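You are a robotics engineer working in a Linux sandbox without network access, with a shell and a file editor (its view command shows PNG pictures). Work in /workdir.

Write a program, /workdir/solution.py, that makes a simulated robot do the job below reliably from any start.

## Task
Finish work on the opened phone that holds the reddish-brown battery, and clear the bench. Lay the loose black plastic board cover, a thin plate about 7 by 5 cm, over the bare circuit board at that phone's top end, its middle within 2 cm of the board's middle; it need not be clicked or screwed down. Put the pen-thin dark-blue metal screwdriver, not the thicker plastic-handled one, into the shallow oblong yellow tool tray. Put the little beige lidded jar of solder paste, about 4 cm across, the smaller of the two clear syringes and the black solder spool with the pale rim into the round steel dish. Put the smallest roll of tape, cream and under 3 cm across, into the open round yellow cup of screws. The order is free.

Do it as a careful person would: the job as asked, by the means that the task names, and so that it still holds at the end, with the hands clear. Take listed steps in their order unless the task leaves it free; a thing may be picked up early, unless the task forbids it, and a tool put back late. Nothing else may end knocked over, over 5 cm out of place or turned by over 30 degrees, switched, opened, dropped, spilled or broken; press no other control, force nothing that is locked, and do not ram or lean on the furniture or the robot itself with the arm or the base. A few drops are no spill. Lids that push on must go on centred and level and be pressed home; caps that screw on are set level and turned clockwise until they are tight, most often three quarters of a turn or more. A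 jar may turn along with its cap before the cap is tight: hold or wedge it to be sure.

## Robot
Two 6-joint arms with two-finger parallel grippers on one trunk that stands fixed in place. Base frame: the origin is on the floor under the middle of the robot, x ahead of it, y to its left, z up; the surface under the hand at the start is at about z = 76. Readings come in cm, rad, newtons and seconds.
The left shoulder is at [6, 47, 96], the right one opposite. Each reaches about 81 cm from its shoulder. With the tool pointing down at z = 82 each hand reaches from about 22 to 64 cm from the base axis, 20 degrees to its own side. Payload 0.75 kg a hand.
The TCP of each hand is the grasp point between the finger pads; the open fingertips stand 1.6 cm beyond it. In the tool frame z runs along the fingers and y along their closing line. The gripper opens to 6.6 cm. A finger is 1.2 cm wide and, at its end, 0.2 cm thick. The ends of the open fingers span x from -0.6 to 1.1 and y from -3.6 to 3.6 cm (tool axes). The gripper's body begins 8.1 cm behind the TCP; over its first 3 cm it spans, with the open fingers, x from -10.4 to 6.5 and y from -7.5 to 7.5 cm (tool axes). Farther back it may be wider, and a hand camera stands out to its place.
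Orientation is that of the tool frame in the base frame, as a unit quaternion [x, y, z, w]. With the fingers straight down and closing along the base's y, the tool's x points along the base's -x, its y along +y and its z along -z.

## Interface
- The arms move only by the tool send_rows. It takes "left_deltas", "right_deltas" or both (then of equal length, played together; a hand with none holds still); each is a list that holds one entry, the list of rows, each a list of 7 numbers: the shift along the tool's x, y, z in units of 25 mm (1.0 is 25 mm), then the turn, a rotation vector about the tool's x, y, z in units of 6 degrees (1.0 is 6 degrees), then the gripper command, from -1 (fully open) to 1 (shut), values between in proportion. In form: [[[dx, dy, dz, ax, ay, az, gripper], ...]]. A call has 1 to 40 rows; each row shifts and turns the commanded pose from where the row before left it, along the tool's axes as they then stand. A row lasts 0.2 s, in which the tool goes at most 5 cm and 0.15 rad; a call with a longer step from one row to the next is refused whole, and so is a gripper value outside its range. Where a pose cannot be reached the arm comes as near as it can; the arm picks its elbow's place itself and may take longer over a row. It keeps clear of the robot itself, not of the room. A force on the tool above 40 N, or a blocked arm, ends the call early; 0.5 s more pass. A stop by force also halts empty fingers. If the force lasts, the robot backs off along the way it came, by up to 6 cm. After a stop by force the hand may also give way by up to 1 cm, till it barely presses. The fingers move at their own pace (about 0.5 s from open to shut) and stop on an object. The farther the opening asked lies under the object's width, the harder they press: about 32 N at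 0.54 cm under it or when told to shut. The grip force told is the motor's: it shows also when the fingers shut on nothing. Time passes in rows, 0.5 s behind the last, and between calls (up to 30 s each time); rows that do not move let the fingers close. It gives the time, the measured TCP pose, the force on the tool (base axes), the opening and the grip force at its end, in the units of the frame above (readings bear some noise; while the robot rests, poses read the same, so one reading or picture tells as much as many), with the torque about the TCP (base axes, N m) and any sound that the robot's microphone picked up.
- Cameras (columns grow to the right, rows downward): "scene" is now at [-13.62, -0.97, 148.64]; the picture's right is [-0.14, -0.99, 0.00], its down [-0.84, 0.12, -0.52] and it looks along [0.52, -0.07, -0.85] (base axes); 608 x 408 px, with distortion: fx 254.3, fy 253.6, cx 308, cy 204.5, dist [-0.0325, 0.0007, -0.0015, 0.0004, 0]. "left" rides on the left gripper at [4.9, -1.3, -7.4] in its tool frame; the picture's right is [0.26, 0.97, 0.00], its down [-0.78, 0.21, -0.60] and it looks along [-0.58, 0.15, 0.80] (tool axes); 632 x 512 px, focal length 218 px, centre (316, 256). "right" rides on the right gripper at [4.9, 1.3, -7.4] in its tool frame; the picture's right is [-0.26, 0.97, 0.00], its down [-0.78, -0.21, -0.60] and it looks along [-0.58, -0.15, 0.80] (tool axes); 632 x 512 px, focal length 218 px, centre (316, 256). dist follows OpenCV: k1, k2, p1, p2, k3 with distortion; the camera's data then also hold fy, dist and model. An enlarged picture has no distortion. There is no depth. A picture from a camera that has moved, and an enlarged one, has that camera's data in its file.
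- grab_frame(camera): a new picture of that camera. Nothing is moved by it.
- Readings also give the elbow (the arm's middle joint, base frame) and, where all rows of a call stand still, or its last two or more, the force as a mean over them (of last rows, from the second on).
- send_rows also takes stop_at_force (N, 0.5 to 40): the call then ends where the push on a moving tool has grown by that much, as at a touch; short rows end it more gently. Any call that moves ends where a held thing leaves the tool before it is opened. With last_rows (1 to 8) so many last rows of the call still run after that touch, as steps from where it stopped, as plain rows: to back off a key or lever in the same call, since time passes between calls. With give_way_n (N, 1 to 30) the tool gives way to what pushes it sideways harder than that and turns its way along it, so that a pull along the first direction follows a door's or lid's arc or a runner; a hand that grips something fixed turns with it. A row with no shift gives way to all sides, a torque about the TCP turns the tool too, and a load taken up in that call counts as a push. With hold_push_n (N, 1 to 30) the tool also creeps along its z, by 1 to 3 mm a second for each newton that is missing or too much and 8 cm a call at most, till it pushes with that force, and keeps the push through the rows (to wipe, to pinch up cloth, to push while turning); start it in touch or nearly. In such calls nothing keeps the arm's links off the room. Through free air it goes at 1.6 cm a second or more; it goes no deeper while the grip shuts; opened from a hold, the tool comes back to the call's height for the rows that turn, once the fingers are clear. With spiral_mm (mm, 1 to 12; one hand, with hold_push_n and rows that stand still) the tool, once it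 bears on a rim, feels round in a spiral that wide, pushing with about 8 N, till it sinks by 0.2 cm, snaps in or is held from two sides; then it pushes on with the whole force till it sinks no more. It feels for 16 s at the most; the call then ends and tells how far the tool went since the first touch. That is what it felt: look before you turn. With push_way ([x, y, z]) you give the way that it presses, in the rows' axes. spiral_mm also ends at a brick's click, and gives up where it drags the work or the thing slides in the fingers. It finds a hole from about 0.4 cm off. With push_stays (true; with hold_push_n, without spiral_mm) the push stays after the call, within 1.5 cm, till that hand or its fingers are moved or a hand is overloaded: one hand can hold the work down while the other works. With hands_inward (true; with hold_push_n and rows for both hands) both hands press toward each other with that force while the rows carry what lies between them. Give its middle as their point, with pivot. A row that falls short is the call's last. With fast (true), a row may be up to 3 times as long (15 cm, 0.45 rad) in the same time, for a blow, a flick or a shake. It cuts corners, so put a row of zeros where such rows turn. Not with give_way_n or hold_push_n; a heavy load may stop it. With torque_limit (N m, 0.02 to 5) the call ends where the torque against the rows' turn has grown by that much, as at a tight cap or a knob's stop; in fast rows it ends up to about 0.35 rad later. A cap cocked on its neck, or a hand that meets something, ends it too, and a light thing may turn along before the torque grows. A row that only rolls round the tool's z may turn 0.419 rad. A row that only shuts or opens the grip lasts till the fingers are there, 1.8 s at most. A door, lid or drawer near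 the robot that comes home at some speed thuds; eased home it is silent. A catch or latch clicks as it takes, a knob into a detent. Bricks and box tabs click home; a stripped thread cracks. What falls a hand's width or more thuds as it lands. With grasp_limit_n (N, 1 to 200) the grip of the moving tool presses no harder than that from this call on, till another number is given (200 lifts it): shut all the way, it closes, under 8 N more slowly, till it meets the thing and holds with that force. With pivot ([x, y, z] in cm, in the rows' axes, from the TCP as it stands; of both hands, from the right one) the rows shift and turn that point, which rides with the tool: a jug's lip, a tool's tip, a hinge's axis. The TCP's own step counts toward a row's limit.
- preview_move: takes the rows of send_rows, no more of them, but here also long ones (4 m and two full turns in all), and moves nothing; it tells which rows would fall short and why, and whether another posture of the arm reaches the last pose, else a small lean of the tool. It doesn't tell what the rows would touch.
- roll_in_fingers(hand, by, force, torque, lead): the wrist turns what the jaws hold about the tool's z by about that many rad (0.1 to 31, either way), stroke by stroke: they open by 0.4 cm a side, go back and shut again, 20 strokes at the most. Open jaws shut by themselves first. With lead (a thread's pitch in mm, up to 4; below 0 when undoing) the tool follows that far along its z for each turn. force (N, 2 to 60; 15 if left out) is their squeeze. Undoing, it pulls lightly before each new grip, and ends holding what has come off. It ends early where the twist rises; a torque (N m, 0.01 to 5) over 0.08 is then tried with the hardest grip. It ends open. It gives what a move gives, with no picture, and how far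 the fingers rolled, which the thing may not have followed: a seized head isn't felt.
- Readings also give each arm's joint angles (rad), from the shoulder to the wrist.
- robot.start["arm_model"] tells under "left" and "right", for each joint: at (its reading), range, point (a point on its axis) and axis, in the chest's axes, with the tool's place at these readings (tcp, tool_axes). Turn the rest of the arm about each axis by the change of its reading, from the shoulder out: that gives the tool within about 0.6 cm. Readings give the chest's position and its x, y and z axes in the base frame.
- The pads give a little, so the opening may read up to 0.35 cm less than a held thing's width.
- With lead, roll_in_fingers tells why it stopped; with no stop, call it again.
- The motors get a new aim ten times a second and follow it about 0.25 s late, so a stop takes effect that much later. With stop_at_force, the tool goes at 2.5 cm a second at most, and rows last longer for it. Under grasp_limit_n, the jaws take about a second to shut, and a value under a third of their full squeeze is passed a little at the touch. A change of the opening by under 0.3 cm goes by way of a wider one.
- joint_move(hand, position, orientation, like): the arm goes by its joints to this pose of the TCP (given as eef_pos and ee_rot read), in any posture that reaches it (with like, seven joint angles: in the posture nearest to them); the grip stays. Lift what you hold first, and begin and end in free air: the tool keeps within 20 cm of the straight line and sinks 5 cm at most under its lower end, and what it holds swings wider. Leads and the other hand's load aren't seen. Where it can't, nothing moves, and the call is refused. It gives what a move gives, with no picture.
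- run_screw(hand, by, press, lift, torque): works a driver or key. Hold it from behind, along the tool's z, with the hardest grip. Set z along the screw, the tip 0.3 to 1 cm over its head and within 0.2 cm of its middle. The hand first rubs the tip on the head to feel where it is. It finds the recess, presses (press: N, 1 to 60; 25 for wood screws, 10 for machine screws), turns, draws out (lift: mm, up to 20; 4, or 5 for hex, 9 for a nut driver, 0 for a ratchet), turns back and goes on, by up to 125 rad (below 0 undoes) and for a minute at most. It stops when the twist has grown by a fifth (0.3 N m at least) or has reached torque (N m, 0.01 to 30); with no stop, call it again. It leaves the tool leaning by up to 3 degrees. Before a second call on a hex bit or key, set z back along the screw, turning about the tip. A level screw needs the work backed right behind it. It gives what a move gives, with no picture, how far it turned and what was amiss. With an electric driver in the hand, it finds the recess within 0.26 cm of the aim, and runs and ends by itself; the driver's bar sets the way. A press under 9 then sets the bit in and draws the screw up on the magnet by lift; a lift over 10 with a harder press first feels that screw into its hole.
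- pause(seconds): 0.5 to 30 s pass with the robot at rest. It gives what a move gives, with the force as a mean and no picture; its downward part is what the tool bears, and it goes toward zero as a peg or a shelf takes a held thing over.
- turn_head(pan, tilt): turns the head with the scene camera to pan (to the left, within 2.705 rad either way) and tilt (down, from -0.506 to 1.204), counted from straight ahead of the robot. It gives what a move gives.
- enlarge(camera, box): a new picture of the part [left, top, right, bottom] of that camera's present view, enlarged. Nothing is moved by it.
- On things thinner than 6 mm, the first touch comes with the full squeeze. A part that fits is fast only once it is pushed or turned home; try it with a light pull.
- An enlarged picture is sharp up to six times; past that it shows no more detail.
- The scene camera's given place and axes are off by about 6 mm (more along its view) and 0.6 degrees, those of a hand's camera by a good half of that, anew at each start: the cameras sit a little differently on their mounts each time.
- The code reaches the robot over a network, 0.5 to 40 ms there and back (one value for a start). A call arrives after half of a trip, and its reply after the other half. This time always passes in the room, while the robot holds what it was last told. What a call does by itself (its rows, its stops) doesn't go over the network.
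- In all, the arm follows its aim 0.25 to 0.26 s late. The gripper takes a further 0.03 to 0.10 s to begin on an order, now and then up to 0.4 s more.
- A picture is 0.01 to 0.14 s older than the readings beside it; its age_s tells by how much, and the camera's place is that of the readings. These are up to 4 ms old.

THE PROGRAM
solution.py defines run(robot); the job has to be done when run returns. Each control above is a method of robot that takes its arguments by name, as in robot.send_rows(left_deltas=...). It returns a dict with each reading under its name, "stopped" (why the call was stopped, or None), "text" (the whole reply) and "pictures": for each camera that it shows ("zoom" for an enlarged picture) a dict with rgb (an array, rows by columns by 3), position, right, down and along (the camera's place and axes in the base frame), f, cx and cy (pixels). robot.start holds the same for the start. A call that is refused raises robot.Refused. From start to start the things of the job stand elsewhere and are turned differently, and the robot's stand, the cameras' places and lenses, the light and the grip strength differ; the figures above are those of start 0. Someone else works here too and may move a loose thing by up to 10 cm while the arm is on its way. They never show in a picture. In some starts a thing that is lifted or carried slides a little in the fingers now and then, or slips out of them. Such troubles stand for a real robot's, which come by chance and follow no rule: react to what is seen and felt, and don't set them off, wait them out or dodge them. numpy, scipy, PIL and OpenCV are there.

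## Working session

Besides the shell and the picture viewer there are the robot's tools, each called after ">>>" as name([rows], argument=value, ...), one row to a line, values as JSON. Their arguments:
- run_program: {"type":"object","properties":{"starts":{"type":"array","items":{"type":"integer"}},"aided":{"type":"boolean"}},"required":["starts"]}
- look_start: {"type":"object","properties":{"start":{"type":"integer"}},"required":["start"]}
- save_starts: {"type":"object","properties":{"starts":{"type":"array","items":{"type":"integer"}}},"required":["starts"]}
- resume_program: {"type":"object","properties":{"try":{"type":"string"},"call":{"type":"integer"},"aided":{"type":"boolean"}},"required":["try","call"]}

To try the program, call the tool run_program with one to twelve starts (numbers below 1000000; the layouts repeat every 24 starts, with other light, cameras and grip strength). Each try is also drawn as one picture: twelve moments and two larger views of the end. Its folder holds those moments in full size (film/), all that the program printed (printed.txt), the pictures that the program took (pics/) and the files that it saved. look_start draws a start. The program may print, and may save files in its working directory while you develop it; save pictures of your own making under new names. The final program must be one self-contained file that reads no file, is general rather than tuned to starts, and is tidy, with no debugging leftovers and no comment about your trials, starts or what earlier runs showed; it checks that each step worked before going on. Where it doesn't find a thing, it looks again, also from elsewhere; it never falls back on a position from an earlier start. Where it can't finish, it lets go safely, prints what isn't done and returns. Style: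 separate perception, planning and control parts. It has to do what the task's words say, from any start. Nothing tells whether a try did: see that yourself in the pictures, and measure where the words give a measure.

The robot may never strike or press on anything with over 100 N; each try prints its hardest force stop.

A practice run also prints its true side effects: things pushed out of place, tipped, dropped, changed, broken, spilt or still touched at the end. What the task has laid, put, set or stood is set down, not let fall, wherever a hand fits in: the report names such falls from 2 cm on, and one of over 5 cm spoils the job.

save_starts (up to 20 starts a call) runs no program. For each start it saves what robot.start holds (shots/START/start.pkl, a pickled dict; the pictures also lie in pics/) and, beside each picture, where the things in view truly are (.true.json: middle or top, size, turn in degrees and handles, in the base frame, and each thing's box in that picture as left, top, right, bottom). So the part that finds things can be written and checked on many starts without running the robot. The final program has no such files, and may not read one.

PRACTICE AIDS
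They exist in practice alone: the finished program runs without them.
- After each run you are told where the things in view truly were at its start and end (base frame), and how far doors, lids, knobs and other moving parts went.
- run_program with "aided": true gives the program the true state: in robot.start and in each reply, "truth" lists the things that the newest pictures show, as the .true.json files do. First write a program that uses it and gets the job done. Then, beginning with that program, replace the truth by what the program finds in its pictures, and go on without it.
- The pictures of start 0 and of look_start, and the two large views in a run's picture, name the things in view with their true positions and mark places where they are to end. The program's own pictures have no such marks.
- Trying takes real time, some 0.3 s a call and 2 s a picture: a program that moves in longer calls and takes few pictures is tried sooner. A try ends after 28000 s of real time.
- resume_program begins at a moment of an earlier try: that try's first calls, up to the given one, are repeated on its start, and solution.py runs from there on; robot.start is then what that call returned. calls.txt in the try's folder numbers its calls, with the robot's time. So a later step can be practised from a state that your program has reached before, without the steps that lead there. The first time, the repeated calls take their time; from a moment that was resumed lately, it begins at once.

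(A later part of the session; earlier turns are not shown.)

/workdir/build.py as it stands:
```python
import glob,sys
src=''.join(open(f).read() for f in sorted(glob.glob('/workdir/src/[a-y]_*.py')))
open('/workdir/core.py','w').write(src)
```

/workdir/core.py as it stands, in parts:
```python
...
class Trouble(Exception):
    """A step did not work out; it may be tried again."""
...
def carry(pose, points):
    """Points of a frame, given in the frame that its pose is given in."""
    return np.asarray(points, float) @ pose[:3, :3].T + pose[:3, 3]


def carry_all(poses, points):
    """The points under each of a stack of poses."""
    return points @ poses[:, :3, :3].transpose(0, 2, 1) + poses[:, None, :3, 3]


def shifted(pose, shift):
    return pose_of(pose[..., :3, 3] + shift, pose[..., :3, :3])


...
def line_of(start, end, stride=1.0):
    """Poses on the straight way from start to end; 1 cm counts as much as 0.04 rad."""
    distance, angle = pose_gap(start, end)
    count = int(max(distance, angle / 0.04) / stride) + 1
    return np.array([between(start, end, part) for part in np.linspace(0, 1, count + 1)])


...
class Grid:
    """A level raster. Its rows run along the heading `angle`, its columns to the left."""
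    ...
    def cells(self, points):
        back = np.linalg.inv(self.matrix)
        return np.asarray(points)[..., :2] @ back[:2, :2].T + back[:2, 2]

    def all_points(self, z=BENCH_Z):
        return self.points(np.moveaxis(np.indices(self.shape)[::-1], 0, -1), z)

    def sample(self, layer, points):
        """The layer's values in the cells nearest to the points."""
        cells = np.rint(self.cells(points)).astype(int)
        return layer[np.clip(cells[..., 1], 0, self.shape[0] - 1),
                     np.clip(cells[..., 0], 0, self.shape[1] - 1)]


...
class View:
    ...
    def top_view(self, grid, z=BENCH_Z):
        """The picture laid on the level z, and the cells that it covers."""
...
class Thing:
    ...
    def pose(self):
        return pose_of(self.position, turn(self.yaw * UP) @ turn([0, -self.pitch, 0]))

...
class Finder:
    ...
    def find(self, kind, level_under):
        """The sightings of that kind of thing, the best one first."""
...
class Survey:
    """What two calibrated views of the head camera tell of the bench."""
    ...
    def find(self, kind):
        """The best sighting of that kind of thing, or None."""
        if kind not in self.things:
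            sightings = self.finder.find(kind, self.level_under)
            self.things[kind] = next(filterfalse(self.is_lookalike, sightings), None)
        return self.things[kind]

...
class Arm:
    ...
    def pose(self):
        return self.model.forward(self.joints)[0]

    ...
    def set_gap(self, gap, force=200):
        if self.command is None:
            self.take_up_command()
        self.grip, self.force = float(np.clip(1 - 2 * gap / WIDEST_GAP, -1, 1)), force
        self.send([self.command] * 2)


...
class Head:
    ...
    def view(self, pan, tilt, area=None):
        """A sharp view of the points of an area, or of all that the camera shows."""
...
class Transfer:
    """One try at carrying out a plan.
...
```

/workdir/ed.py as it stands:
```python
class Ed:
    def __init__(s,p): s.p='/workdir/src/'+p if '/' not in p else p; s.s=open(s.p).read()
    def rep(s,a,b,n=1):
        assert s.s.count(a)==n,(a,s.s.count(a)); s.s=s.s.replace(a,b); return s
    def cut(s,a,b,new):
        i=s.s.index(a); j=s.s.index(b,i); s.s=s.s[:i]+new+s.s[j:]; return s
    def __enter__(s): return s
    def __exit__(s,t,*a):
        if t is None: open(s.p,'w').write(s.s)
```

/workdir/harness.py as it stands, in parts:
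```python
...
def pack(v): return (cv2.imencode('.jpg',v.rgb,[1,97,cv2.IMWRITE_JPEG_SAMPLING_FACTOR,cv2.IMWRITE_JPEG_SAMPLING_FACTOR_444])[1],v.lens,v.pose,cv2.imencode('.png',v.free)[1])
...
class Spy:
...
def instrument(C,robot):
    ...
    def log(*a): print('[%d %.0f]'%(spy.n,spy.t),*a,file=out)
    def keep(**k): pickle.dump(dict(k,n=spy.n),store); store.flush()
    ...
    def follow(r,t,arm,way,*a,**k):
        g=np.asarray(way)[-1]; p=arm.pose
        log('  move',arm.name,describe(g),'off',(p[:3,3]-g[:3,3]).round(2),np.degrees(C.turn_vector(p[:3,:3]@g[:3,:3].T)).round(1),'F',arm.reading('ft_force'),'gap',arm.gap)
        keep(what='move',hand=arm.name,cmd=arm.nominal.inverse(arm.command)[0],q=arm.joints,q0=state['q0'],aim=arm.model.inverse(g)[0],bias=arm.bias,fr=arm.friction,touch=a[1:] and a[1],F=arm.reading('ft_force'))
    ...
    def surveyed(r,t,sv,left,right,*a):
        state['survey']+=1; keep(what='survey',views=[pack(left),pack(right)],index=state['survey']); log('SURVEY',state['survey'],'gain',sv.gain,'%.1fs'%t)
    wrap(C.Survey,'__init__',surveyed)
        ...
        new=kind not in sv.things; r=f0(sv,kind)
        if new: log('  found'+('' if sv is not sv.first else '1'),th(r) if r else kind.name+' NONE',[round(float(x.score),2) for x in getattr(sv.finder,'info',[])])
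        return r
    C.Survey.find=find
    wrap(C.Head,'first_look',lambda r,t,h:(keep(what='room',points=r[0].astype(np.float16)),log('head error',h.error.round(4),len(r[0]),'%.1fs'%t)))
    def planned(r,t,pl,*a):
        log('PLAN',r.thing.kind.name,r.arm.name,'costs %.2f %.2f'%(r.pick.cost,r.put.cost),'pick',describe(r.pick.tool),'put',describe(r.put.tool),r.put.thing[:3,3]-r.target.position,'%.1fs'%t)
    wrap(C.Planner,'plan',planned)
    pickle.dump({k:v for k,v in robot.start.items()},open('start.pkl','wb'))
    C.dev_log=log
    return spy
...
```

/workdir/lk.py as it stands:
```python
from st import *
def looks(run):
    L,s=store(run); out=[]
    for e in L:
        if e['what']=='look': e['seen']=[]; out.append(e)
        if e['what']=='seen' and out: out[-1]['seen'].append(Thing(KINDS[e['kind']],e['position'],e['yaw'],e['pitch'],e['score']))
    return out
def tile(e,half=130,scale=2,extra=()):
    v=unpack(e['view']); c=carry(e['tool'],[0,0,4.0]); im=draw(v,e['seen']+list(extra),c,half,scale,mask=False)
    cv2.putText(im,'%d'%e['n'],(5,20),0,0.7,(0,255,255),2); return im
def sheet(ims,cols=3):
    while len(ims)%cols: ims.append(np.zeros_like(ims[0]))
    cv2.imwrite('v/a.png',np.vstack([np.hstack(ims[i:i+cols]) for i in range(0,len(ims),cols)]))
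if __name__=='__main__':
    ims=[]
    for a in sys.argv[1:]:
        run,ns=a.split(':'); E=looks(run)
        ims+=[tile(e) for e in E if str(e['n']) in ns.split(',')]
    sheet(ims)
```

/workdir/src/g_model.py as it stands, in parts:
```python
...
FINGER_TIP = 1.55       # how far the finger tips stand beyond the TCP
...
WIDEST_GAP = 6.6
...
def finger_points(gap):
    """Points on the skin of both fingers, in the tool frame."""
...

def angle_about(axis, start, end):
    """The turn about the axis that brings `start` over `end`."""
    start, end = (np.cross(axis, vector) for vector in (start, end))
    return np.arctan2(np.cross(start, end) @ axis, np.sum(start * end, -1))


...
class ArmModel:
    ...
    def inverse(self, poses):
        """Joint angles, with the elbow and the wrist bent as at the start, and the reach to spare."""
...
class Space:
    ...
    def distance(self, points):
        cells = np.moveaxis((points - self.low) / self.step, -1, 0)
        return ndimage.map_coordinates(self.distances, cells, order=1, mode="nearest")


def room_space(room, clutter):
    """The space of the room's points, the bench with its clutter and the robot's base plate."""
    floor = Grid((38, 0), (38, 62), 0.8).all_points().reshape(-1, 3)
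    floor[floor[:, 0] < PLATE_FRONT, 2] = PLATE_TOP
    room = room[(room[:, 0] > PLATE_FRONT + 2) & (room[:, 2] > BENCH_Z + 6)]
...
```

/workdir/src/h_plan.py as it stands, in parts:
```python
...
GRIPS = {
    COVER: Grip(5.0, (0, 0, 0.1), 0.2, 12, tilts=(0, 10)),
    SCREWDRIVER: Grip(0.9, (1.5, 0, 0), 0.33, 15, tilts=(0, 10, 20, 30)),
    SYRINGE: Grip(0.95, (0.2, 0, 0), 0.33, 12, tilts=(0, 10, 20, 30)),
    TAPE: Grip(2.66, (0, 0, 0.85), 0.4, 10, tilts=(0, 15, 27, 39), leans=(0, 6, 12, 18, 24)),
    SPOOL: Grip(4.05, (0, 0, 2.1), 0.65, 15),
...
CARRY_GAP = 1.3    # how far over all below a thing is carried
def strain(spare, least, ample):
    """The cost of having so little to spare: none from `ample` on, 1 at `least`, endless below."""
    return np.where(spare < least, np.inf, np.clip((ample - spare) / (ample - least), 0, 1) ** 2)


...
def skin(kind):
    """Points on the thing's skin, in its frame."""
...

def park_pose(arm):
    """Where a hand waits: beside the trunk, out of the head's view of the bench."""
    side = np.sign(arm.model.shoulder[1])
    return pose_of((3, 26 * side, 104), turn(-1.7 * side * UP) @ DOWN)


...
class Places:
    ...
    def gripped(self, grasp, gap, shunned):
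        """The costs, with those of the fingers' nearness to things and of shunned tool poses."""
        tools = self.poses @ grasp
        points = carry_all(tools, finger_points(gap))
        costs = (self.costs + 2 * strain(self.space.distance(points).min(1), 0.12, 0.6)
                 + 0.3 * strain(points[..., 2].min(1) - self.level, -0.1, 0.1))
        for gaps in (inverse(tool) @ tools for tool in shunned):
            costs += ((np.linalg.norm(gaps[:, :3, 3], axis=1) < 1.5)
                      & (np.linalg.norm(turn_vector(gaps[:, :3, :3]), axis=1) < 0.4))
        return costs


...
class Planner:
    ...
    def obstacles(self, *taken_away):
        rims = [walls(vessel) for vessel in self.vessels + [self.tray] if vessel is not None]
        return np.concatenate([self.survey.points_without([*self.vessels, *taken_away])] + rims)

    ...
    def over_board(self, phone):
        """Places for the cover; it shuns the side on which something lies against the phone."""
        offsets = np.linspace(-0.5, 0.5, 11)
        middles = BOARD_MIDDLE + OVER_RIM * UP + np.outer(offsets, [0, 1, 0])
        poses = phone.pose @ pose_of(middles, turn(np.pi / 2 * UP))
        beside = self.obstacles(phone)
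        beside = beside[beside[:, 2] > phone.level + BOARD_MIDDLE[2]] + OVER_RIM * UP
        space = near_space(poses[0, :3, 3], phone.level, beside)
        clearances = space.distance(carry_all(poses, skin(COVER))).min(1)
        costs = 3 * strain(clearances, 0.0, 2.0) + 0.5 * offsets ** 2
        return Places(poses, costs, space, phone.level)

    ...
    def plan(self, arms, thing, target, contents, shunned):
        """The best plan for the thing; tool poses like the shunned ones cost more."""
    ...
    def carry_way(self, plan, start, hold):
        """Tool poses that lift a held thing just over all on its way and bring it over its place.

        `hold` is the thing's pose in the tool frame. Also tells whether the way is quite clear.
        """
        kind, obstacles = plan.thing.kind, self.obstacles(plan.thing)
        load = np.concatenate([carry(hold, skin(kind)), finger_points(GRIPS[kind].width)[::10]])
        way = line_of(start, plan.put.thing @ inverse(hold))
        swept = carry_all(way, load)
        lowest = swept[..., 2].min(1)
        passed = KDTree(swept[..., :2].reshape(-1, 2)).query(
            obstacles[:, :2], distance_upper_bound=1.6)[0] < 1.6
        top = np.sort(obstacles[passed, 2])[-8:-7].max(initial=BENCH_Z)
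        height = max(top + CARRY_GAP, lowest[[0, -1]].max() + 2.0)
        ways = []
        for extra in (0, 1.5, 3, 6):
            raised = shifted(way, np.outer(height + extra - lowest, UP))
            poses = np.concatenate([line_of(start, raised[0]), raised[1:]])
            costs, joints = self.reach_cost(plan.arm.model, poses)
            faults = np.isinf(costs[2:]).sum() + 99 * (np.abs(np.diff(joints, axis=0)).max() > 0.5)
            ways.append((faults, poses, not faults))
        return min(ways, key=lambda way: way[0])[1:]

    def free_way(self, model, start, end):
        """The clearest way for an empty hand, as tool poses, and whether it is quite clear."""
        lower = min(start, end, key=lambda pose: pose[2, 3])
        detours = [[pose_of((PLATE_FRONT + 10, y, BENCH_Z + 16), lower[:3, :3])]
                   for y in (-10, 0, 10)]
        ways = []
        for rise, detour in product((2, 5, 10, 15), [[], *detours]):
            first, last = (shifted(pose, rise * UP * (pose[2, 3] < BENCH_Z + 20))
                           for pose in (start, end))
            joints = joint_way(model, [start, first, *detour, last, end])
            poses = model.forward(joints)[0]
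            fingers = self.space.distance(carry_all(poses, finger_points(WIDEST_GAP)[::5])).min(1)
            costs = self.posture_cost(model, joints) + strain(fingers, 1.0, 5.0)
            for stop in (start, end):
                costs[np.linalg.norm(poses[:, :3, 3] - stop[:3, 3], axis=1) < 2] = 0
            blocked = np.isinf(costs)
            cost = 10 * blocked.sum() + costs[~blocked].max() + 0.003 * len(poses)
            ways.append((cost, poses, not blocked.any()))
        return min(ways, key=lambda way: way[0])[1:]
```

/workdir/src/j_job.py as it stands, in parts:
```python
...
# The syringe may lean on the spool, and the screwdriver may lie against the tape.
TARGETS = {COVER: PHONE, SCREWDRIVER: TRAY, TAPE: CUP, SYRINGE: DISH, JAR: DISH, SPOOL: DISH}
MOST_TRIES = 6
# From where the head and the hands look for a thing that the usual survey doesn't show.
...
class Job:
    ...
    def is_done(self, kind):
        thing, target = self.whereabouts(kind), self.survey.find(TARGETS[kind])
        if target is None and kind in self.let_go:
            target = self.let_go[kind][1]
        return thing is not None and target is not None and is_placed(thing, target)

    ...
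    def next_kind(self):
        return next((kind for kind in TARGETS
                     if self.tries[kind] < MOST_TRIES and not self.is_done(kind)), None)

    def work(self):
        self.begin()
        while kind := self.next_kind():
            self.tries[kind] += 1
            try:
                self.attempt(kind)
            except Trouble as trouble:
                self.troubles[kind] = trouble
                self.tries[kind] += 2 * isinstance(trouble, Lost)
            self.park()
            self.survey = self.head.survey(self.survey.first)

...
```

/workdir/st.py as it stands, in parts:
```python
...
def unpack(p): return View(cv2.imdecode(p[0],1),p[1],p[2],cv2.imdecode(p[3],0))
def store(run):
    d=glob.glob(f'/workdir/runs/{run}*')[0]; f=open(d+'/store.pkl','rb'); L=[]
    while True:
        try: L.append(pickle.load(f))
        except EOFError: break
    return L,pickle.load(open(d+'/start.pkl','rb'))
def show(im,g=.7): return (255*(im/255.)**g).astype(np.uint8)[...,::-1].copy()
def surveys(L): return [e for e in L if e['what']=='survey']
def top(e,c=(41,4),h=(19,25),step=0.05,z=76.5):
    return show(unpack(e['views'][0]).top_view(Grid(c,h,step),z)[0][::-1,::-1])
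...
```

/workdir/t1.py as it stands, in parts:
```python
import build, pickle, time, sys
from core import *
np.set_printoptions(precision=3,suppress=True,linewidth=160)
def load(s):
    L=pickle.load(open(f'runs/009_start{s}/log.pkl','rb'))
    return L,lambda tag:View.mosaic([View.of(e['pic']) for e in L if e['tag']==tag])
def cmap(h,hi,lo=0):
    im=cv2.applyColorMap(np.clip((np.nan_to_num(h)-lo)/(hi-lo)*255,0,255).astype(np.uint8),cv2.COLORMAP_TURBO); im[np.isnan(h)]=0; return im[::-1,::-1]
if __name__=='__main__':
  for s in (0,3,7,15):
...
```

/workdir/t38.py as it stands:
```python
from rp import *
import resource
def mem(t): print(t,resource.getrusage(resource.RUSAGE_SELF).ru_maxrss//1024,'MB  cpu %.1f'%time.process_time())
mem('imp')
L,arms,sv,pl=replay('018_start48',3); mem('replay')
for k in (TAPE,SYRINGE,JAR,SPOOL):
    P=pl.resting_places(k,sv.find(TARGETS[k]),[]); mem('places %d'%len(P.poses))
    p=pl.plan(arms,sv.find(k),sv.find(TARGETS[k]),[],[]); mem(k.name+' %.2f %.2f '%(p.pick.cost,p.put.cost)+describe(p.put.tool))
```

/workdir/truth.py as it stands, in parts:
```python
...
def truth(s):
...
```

```bash
cd /workdir; cat > /tmp/e.py <<'E'
from ed import Ed
with Ed('g_model.py') as e:
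    e.rep('''        return ndimage.map_coordinates(self.distances, cells, order=1, mode="nearest")
''','''        return ndimage.map_coordinates(self.distances, cells, order=1, mode="nearest")

    def clearance(self, poses, points):
        """How near the points come to an obstacle under each of the poses."""
        parts = np.array_split(poses, len(poses) // 2000 + 1)
        return np.concatenate([self.distance(carry_all(part, points)).min(1) for part in parts])
''')
with Ed('h_plan.py') as e:
    e.cut('''        tools = self.poses @ grasp
        points = carry_all''','''        for gaps in''','''        tools, points = self.poses @ grasp, finger_points(gap)
        clearances = self.space.clearance(tools, points[::7])
        hopeful = clearances > 0.12
        clearances[hopeful] = self.space.clearance(tools[hopeful], points)
        tips = carry_all(tools, finger_tips(gap))[..., 2].min(1)
        costs = (self.costs + 2 * strain(clearances, 0.12, 0.6)
                 + 0.3 * strain(tips - self.level, -0.1, 0.1))
''')
    e.rep('''space.distance(carry_all(poses, skin(COVER))).min(1)''','''space.clearance(poses, skin(COVER))''')
    e.rep('''self.space.distance(carry_all(poses, finger_points(WIDEST_GAP)[::5])).min(1)''','''self.space.clearance(poses, finger_points(WIDEST_GAP)[::5])''')
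    e.cut('''        kind, obstacles = plan.thing.kind''','''            poses = np.concatenate([line_of(start''','''        kind, obstacles = plan.thing.kind, self.obstacles(plan.thing)
        load = np.concatenate([carry(hold, skin(kind)), finger_tips(GRIPS[kind].width)])
        way = line_of(start, plan.put.thing @ inverse(hold))
        swept = carry_all(way, load)
        needs = (tops_near(obstacles, swept, 1.6) + CARRY_GAP - swept[..., 2]).max(1)
        needs = np.maximum.accumulate(np.maximum(needs, 2.0))
        rows = np.arange(len(way))   # the way climbs early, on a ramp
        lifts = (needs - 0.6 * np.abs(rows - rows[:, None] - 2)).max(1)
        lifts = np.maximum(lifts, needs)
        ways = []
        for extra in (0, 1.5, 3, 6):
            raised = shifted(way, np.outer(lifts + extra, UP))
''')
    e.rep('''def park_pose(arm):''','''def tops_near(points, spots, radius):
    """For each spot, the z of the highest of the points that lie within the radius from above."""
    grid = Grid(BENCH_MIDDLE, np.add(BENCH_HALF, 8), radius / 4)
    columns, rows = np.clip(np.rint(grid.cells(points)), 0, np.array(grid.shape[::-1]) - 1).T
    tops = np.full(grid.shape, BENCH_Z)
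    np.maximum.at(tops, (rows.astype(int), columns.astype(int)), points[:, 2])
    return grid.sample(cv2.dilate(tops, cv2.getStructuringElement(cv2.MORPH_ELLIPSE, (9, 9))), spots)


def park_pose(arm):''')
with Ed('g_model.py') as e:
    e.rep('''def angle_about(''','''def finger_tips(gap):
    points = finger_points(gap)
    return points[points[:, 2] == FINGER_TIP]


def angle_about(''')
with Ed('j_job.py') as e:
    e.rep('TARGETS = {COVER: PHONE, SCREWDRIVER: TRAY, TAPE: CUP, SYRINGE','TARGETS = {SCREWDRIVER: TRAY, TAPE: CUP, COVER: PHONE, SYRINGE')
    e.rep('MOST_TRIES = 6','MOST_TRIES = 8')
    e.cut('''        return next((kind for kind in TARGETS''','''    def work(''','''        """The next thing to bring; one that has failed twice waits for the others."""
        due = [kind for kind in TARGETS if self.tries[kind] < MOST_TRIES and not self.is_done(kind)]
        return min(due, key=lambda kind: self.tries[kind] // 2, default=None)

''')
    e.rep('self.tries[kind] += 2 * isinstance(trouble, Lost)','self.tries[kind] += isinstance(trouble, Lost)')
E
python3 /tmp/e.py; python3 t38.py; cat >> t38.py <<'E'
for k in (TAPE,SYRINGE,JAR,SPOOL):
    p=pl.plan(arms,sv.find(k),sv.find(TARGETS[k]),[],[]); w,c=pl.carry_way(p,p.pick.tool,inverse(p.pick.tool)@p.pick.thing); print(k.name,c,w[:,2,3].round(1))
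E
python3 t38.py | tail -8
```

```text
imp 91 MB  cpu 1.2
replay 305 MB  cpu 7.3
places 84180 305 MB  cpu 7.8
small tape roll 0.35 3.57 [40.58 23.08 80.67] tilt 45.0->36 xh -144.0 325 MB  cpu 26.4
places 6000 325 MB  cpu 27.9
small syringe 0.54 2.01 [28.29 -3.95 77.87] tilt 0.0->0 xh -16.2 325 MB  cpu 47.0
places 9000 325 MB  cpu 47.5
solder paste jar 0.00 4.04 [27.57 -4.04 79.5 ] tilt 0.0->0 xh 96.0 325 MB  cpu 53.0
places 9000 325 MB  cpu 53.5
solder spool 1.13 9.37 [27.3  -4.18 79.2 ] tilt 33.0->108 xh -72.0 325 MB  cpu 56.0
places 9000 325 MB  cpu 45.3
solder paste jar 0.00 4.04 [27.57 -4.04 79.5 ] tilt 0.0->0 xh 96.0 325 MB  cpu 51.2
places 9000 325 MB  cpu 51.7
solder spool 1.13 9.37 [27.3  -4.18 79.2 ] tilt 33.0->108 xh -72.0 325 MB  cpu 54.1
small tape roll True [78.  78.7 79.4 80.  80.1 80.2 80.3 80.4 80.5 80.6 80.7 80.8 80.9 81.  81.1 81.6 82.3 83.  83.1 83.2 83.3 83.4 83.5 83.6 83.7 83.8 83.9 84.  84.1 84.1 84.2 84.3]
small syringe True [78.5 79.2 79.8 80.5 80.5 80.4 80.4 80.4 80.4 80.3 80.5 80.8 80.7 81.3 81.8 82.4 82.9 83.  83.  83.  83.  82.9 82.9 82.9 82.8 82.8]
solder paste jar True [79.4 80.  80.7 81.4 81.4 81.4 81.4 81.7 82.3 82.9 83.5 84.1 84.1 84.1 84.2 84.2 84.2 84.2 84.2 84.2]
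solder spool True [79.  79.9 80.8 81.7 82.6 83.5 83.5 83.5 83.5 83.5 83.5 83.5 83.5 83.5 83.6 83.6 83.6 83.6 83.6 83.6 83.6 83.6 83.6 83.8 83.8 83.8 83.9 83.9 83.9 83.9 83.9 83.9 83.9 83.9]
```

```bash
cd /workdir; cat > /tmp/e.py <<'E'
from ed import Ed
with Ed('/workdir/harness.py') as e:
    e.rep('''    pickle.dump({k:v for k,v in robot.start.items()}''','''    if os.path.exists('/workdir/slip.txt'):
        prob,most=map(float,open('/workdir/slip.txt').read().split()); C.MOST_TRIES=int(most)
        rng=np.random.default_rng(int(1e4*abs(robot.start['left_eef_pos'][0])+1e2*abs(robot.start['right_eef_pos'][1]))); done=set(); bo=C.Transfer.bring_over
        def bring_over(tf,way):
            if tf.kind in done or rng.random()>prob: done.add(tf.kind); return bo(tf,way)
            done.add(tf.kind); i=int(rng.uniform(0.2,0.9)*len(way)); arm=tf.arm
            arm.follow(way[:3],C.CARRY_PACE,True); arm.follow(way[2:i+1],C.CARRY_PACE); tf.aim=tf.plan.put.tool
            log('FORCED SLIP',tf.kind.name,i,len(way),(arm.pose@tf.hold)[:3,3]); arm.set_gap(min(tf.grip.width+1.5,6.6))
            arm.follow(way[i:i+3],C.CARRY_PACE) if way[i+1,2,3]>=way[i,2,3]-0.3 else None
            raise C.Trouble('forced slip')
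        C.Transfer.bring_over=bring_over
    pickle.dump({k:v for k,v in robot.start.items()}''')
    e.rep('''keep(what='survey',views=[pack(left),pack(right)],index=state['survey'])''','''keep(what='survey',views=[pack(left),pack(right)],index=state['survey'],truth={k:v[1] for k,v in spy.truth.items() if v[0]>=spy.n-12})''')
E
python3 /tmp/e.py; echo "1.0 3" > slip.txt; python3 build.py
```

```text
(no output)
```

>>> run_program(starts=[56,57,58,59,60,61,62,75], aided=true)

```text
start 56: the simulator could not run this start; take another

start 57: the simulator could not run this start; take another

start 58: the simulator could not run this start; take another

start 59: the simulator could not run this start; take another

start 60: the simulator could not run this start; take another

start 61: the simulator could not run this start; take another

start 62: the simulator could not run this start; take another

start 75: the simulator could not run this start; take another
```

```bash
cd /workdir; ls runs | tail -4; free -m; df -h /workdir /tmp | tail -2; du -sh runs; python3 -c "
import harness; C=harness.load(); print('core loads', C.MOST_TRIES)"; ps aux --sort=-rss | head -5 | cut -c1-150
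```

```text
019_start60
019_start61
019_start62
019_start75
               total        used        free      shared  buff/cache   available
Mem:            3987         350        3441          13         423        3637
Swap:              0           0           0
/dev/vda        252G  4.9G   77G   6% /
/dev/vda        252G  4.9G   77G   6% /
3.1G	runs
core loads 8
USER       PID %CPU %MEM    VSZ   RSS TTY      STAT START   TIME COMMAND
root         1  0.6  0.3  68300 13736 ?        S<Ll Dec21   2:34 /process_api --firecracker-init --addr 0.0.0.0:2024 --max-ws-buffer-size 32768 --bloc
agent     6168  0.0  0.1   7112  4232 ?        R    01:40   0:00 ps aux --sort=-rss
agent     6170  0.0  0.0   7696  3432 ?        S    01:40   0:00 cut -c1-150
```

```bash
cd /workdir; ls -la runs/019_start56 runs/019_start60 runs/019_start75; for s in 56 57 58 59 60 61 62 75; do echo "== $s"; tail -2 runs/019_start$s/log.txt | cut -c1-170; done
```

```text
runs/019_start56:
total 16316
drwxr-xr-x  4 agent agent     4096 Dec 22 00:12 .
drwxr-xr-x 60 agent agent     4096 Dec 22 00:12 ..
drwxr-xr-x  2 agent agent    20480 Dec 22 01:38 .link
-rw-r--r--  1 agent agent    26060 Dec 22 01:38 log.txt
drwxr-xr-x  2 agent agent    12288 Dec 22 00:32 pics
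-rw-r--r--  1 agent agent        0 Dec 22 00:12 printed.txt
-rw-r--r--  1 agent agent       95 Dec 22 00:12 solution.py
-rw-r--r--  1 agent agent  2692785 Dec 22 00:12 start.pkl
-rw-r--r--  1 agent agent 13926930 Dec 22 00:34 store.pkl

runs/019_start60:
total 16660
drwxr-xr-x  4 agent agent     4096 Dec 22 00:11 .
drwxr-xr-x 60 agent agent     4096 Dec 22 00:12 ..
drwxr-xr-x  2 agent agent    20480 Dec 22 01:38 .link
-rw-r--r--  1 agent agent    28797 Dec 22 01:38 log.txt
drwxr-xr-x  2 agent agent    12288 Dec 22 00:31 pics
-rw-r--r--  1 agent agent        0 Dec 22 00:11 printed.txt
-rw-r--r--  1 agent agent       95 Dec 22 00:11 solution.py
-rw-r--r--  1 agent agent  2692880 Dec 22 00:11 start.pkl
-rw-r--r--  1 agent agent 14276315 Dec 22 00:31 store.pkl

runs/019_start75:
total 16008
drwxr-xr-x  4 agent agent     4096 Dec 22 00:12 .
drwxr-xr-x 60 agent agent     4096 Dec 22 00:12 ..
drwxr-xr-x  2 agent agent    20480 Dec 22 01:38 .link
-rw-r--r--  1 agent agent    28312 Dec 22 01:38 log.txt
drwxr-xr-x  2 agent agent    12288 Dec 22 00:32 pics
-rw-r--r--  1 agent agent        0 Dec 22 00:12 printed.txt
-rw-r--r--  1 agent agent       95 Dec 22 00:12 solution.py
-rw-r--r--  1 agent agent  2692789 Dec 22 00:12 start.pkl
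-rw-r--r--  1 agent agent 13618310 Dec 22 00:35 store.pkl
== 56
[270 512]   found opened phone [38.76  5.51 76.  ] yaw 325.0 pitch 0.0 sc 0.51 [0.51, 0.34]
[270 512]   found small syringe NONE [0.42, 0.33, 0.31, 0.22, 0.19]
== 57
[284 552]   look left  (72, 20, 22) jump 0.23 0.3 res 0.09 0.1 at [45.49 -0.49 79.5 ] tilt 11.4->-60 xh -0.9 17.2s
[284 552]   confirm small syringe [46.06 -0.7  76.8 ] yaw -0.8 pitch 5.7 sc 0.59 | from small syringe [45.98 -0.73 76.8 ] yaw -0.8 pitch 5.7 sc 0.51 [(284, [47.0, -0.8, 7
== 58
[250 487] ATTEMPT solder paste jar 1
[250 487] PLAN solder paste jar right costs 0.33 4.05 pick [26.49 11.87 79.41] tilt 27.0->96 xh -84.0 put [25.61 -7.2  79.56] tilt 27.0->156 xh -24.0 [-2.4   0.9   0.15] 
== 59
[248 473]   found opened phone [39.22 10.47 76.  ] yaw 325.9 pitch 0.0 sc 0.43 [0.43, 0.27]
[248 473]   found small syringe NONE [0.0, 0.32, 0.0, 0.14, 0.1]
== 60
[279 536] ATTEMPT solder paste jar 2
[279 536] PLAN solder paste jar right costs 0.09 1.53 pick [27.21  4.72 79.27] tilt 10.0->107 xh 108.0 put [28.13 -4.79 79.42] tilt 10.0->84 xh 84.0 [0.3  2.4  0.15] 3.3s
== 61
[220 440] TROUBLE in run : forced slip
[220 440] TROUBLE in attempt : forced slip
== 62
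[279 517]   found board cover NONE [0.29, 0.12]
[279 517] PLAN solder paste jar left costs 0.00 4.29 pick [26.34 11.65 79.35] tilt 0.0->0 xh 84.0 put [27.19 -5.02 79.5 ] tilt 0.0->0 xh 96.0 [-0.3   2.4   0.15] 4.0s
== 75
[268 514] ATTEMPT small syringe 2
[268 514] PLAN small syringe right costs 0.04 1.65 pick [ 46.37 -10.71  77.9 ] tilt 2.9->6 xh -173.5 put [ 25.18 -13.96  77.85] tilt 10.0->158 xh -111.2 [-2.4   0.9   0.6
```

```bash
cd /workdir; cat > t40.py <<'E'
from st import *
from lk import sheet
ims=[]
for a in sys.argv[1:]:
    run,i,x,y=a.split(':'); L,s=store(run); im=top(surveys(L)[int(i)-1],(float(x),float(y)),(7,7),14/320,76.8); cv2.putText(im,a[9:],(5,18),0,0.55,(0,255,255),1); ims.append(im)
sheet(ims,4)
E
python3 t40.py 019_start56:8:40:-2 019_start59:7:36.7:-5.6 019_start62:9:42:-4 019_start58:7:36.4:-3.5 019_start62:5:38:6 019_start60:5:40.5:7 019_start56:2:40:-8.6 019_start62:3:37.6:6; grep -h -E "TROUBLE in attempt|STOPPED" runs/019_*/log.txt | grep -v "forced slip" | cut -c1-150
```

```text
[77 122] TROUBLE in attempt : no hand can bring the screwdriver to the tool tray
[196 391] STOPPED send_rows stopped in row 5 (right hand): the held thing left the tool; the commanded pose is now the measured one
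[202 397] TROUBLE in attempt : the right arm stopped: stopped in row 5 (right hand): the held thing left the tool; the commanded pose is now the measu
[184 363] STOPPED send_rows stopped in row 13 (left hand): the held thing left the tool; the commanded pose is now the measured one
[190 369] TROUBLE in attempt : the left arm stopped: stopped in row 13 (left hand): the held thing left the tool; the commanded pose is now the measur
[236 451] TROUBLE in attempt : the board cover is nowhere to be seen
[238 461] TROUBLE in attempt : no hand can bring the small syringe to the steel dish
[171 319] TROUBLE in attempt : no hand can bring the board cover to the opened phone
[210 409] TROUBLE in attempt : the board cover is nowhere to be seen
[267 498] TROUBLE in attempt : no hand can bring the small syringe to the steel dish
[186 368] STOPPED send_rows stopped in row 9 (right hand): the held thing left the tool; the commanded pose is now the measured one
[192 375] TROUBLE in attempt : the right arm stopped: stopped in row 9 (right hand): the held thing left the tool; the commanded pose is now the measu
```

View /workdir/v/a.png

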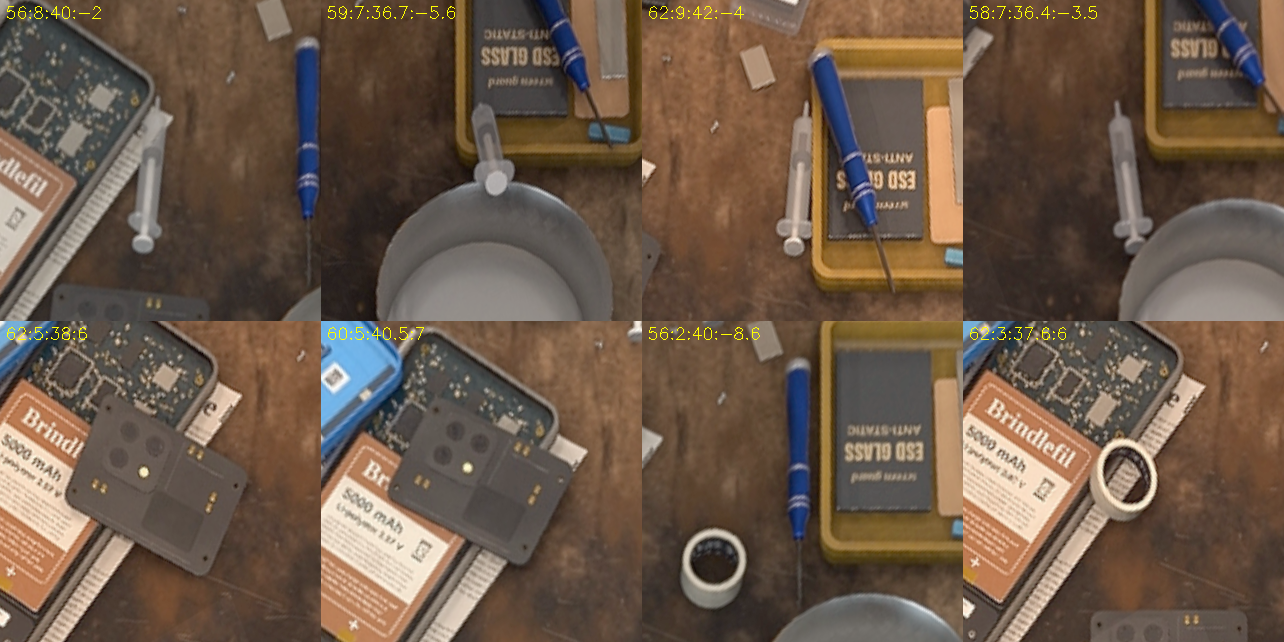

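```bash
cd /workdir; cat > t41.py <<'E'
from st import *
np.set_printoptions(precision=2,suppress=True,linewidth=200)
for run in sys.argv[1:]:
    L,s=store(run); S=surveys(L); first=None
    for e in S[:7]:
        V=[unpack(v) for v in e['views']]; sv=Survey(*V,first); first=first or sv
        P=sv.grid.all_points()[::4,::4]; h=sv.heights[::4,::4]; out=[]
        for x,y in ((30,-2),(33,20),(48,-3),(56,-5),(52,10)):
            m=(np.hypot(P[...,0]-x,P[...,1]-y)<5)&np.isfinite(h); out.append(np.percentile(h[m],35))
        print(run[-2:],e['index'],np.array(out),'base',V[0].position-V[1].position,V[0].rgb.shape,V[0].lens[0,0].round())
E
python3 t41.py 018_start52 018_start51 019_start58
```

```text
52 1 [-0.08  0.01  0.24  0.33  0.59] base [-0.13  8.41 -0.  ] (784, 1052, 3) 1056.0
52 2 [0.02 0.06 0.26 0.36 0.56] base [-0.13  8.38 -0.  ] (784, 1052, 3) 1056.0
52 3 [-0.01  0.02  0.29  0.44  0.58] base [-0.13  8.4  -0.  ] (784, 1054, 3) 1056.0
52 4 [0.04 0.09 0.39 0.54 0.66] base [-0.13  8.41 -0.  ] (780, 1047, 3) 1045.0
52 5 [0.02 0.01 0.25 0.45 0.61] base [-0.12  8.39 -0.  ] (784, 1052, 3) 1056.0
52 6 [-0.05  0.02  0.12  0.36  0.53] base [-0.13  8.39 -0.01] (784, 1052, 3) 1056.0
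52 7 [-0.03  0.03  0.16  0.36  0.55] base [-0.14  8.39 -0.  ] (784, 1054, 3) 1056.0
51 1 [-0.01  0.06  0.21  0.48  0.83] base [-0.01  7.98  0.  ] (787, 1056, 3) 1060.0
51 2 [-0.16 -0.11  0.12  0.42  0.73] base [-0.02  7.96  0.  ] (787, 1054, 3) 1060.0
51 3 [-0.13 -0.05  0.08  0.4   0.68] base [-0.03  7.99  0.  ] (783, 1050, 3) 1050.0
51 4 [-0.19 -0.11  0.18  0.42  0.72] base [-0.02  7.97  0.  ] (787, 1054, 3) 1060.0
51 5 [-0.08 -0.02  0.27  0.55  0.83] base [-0.02  7.94  0.  ] (787, 1054, 3) 1060.0
51 6 [-0.1   0.    0.22  0.47  0.81] base [-0.    7.96 -0.01] (787, 1054, 3) 1060.0
51 7 [-0.06  0.03  0.27  0.12  0.89] base [-0.02  7.97  0.  ] (783, 1050, 3) 1050.0
58 1 [-0.04  0.01  0.22  0.28  0.56] base [0.58 7.34 0.02] (785, 1051, 3) 1052.0
58 2 [-0.15 -0.01  0.1   0.17  0.51] base [0.55 7.33 0.  ] (780, 1046, 3) 1041.0
58 3 [-0.02  0.07  0.16  0.26  0.59] base [0.54 7.34 0.  ] (776, 1046, 3) 1041.0
58 4 [-0.02  0.1   0.19  0.27  0.55] base [0.56 7.32 0.  ] (780, 1046, 3) 1041.0
58 5 [-0.12  0.03  0.08  0.2   0.52] base [0.55 7.33 0.  ] (776, 1046, 3) 1041.0
58 6 [-0.06  0.11  0.26  0.32  0.47] base [0.57 7.35 0.  ] (776, 1046, 3) 1041.0
58 7 [-0.11  0.06  0.06  0.24  0.55] base [0.56 7.32 0.  ] (776, 1046, 3) 1041.0
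```

```bash
cd /workdir; cat > t42.py <<'E'
from st import *
ims=[]
for a in sys.argv[1:]:
    run,i=a.split(':'); L,s=store(run); e=surveys(L)[int(i)-1]; sv=Survey(*[unpack(v) for v in e['views']])
    ims.append(cv2.resize(cmap(sv.heights,1.0,-0.5),None,fx=0.6,fy=0.6,interpolation=cv2.INTER_NEAREST))
    if len(ims)==1: ims.append(cv2.resize(show(sv.view.top_view(sv.grid)[0])[::-1,::-1],None,fx=0.6,fy=0.6,interpolation=cv2.INTER_AREA))
from lk import sheet
sheet(ims,2)
E
python3 t42.py 018_start52:4 018_start51:5 019_start58:3
```

```text
(no output)
```

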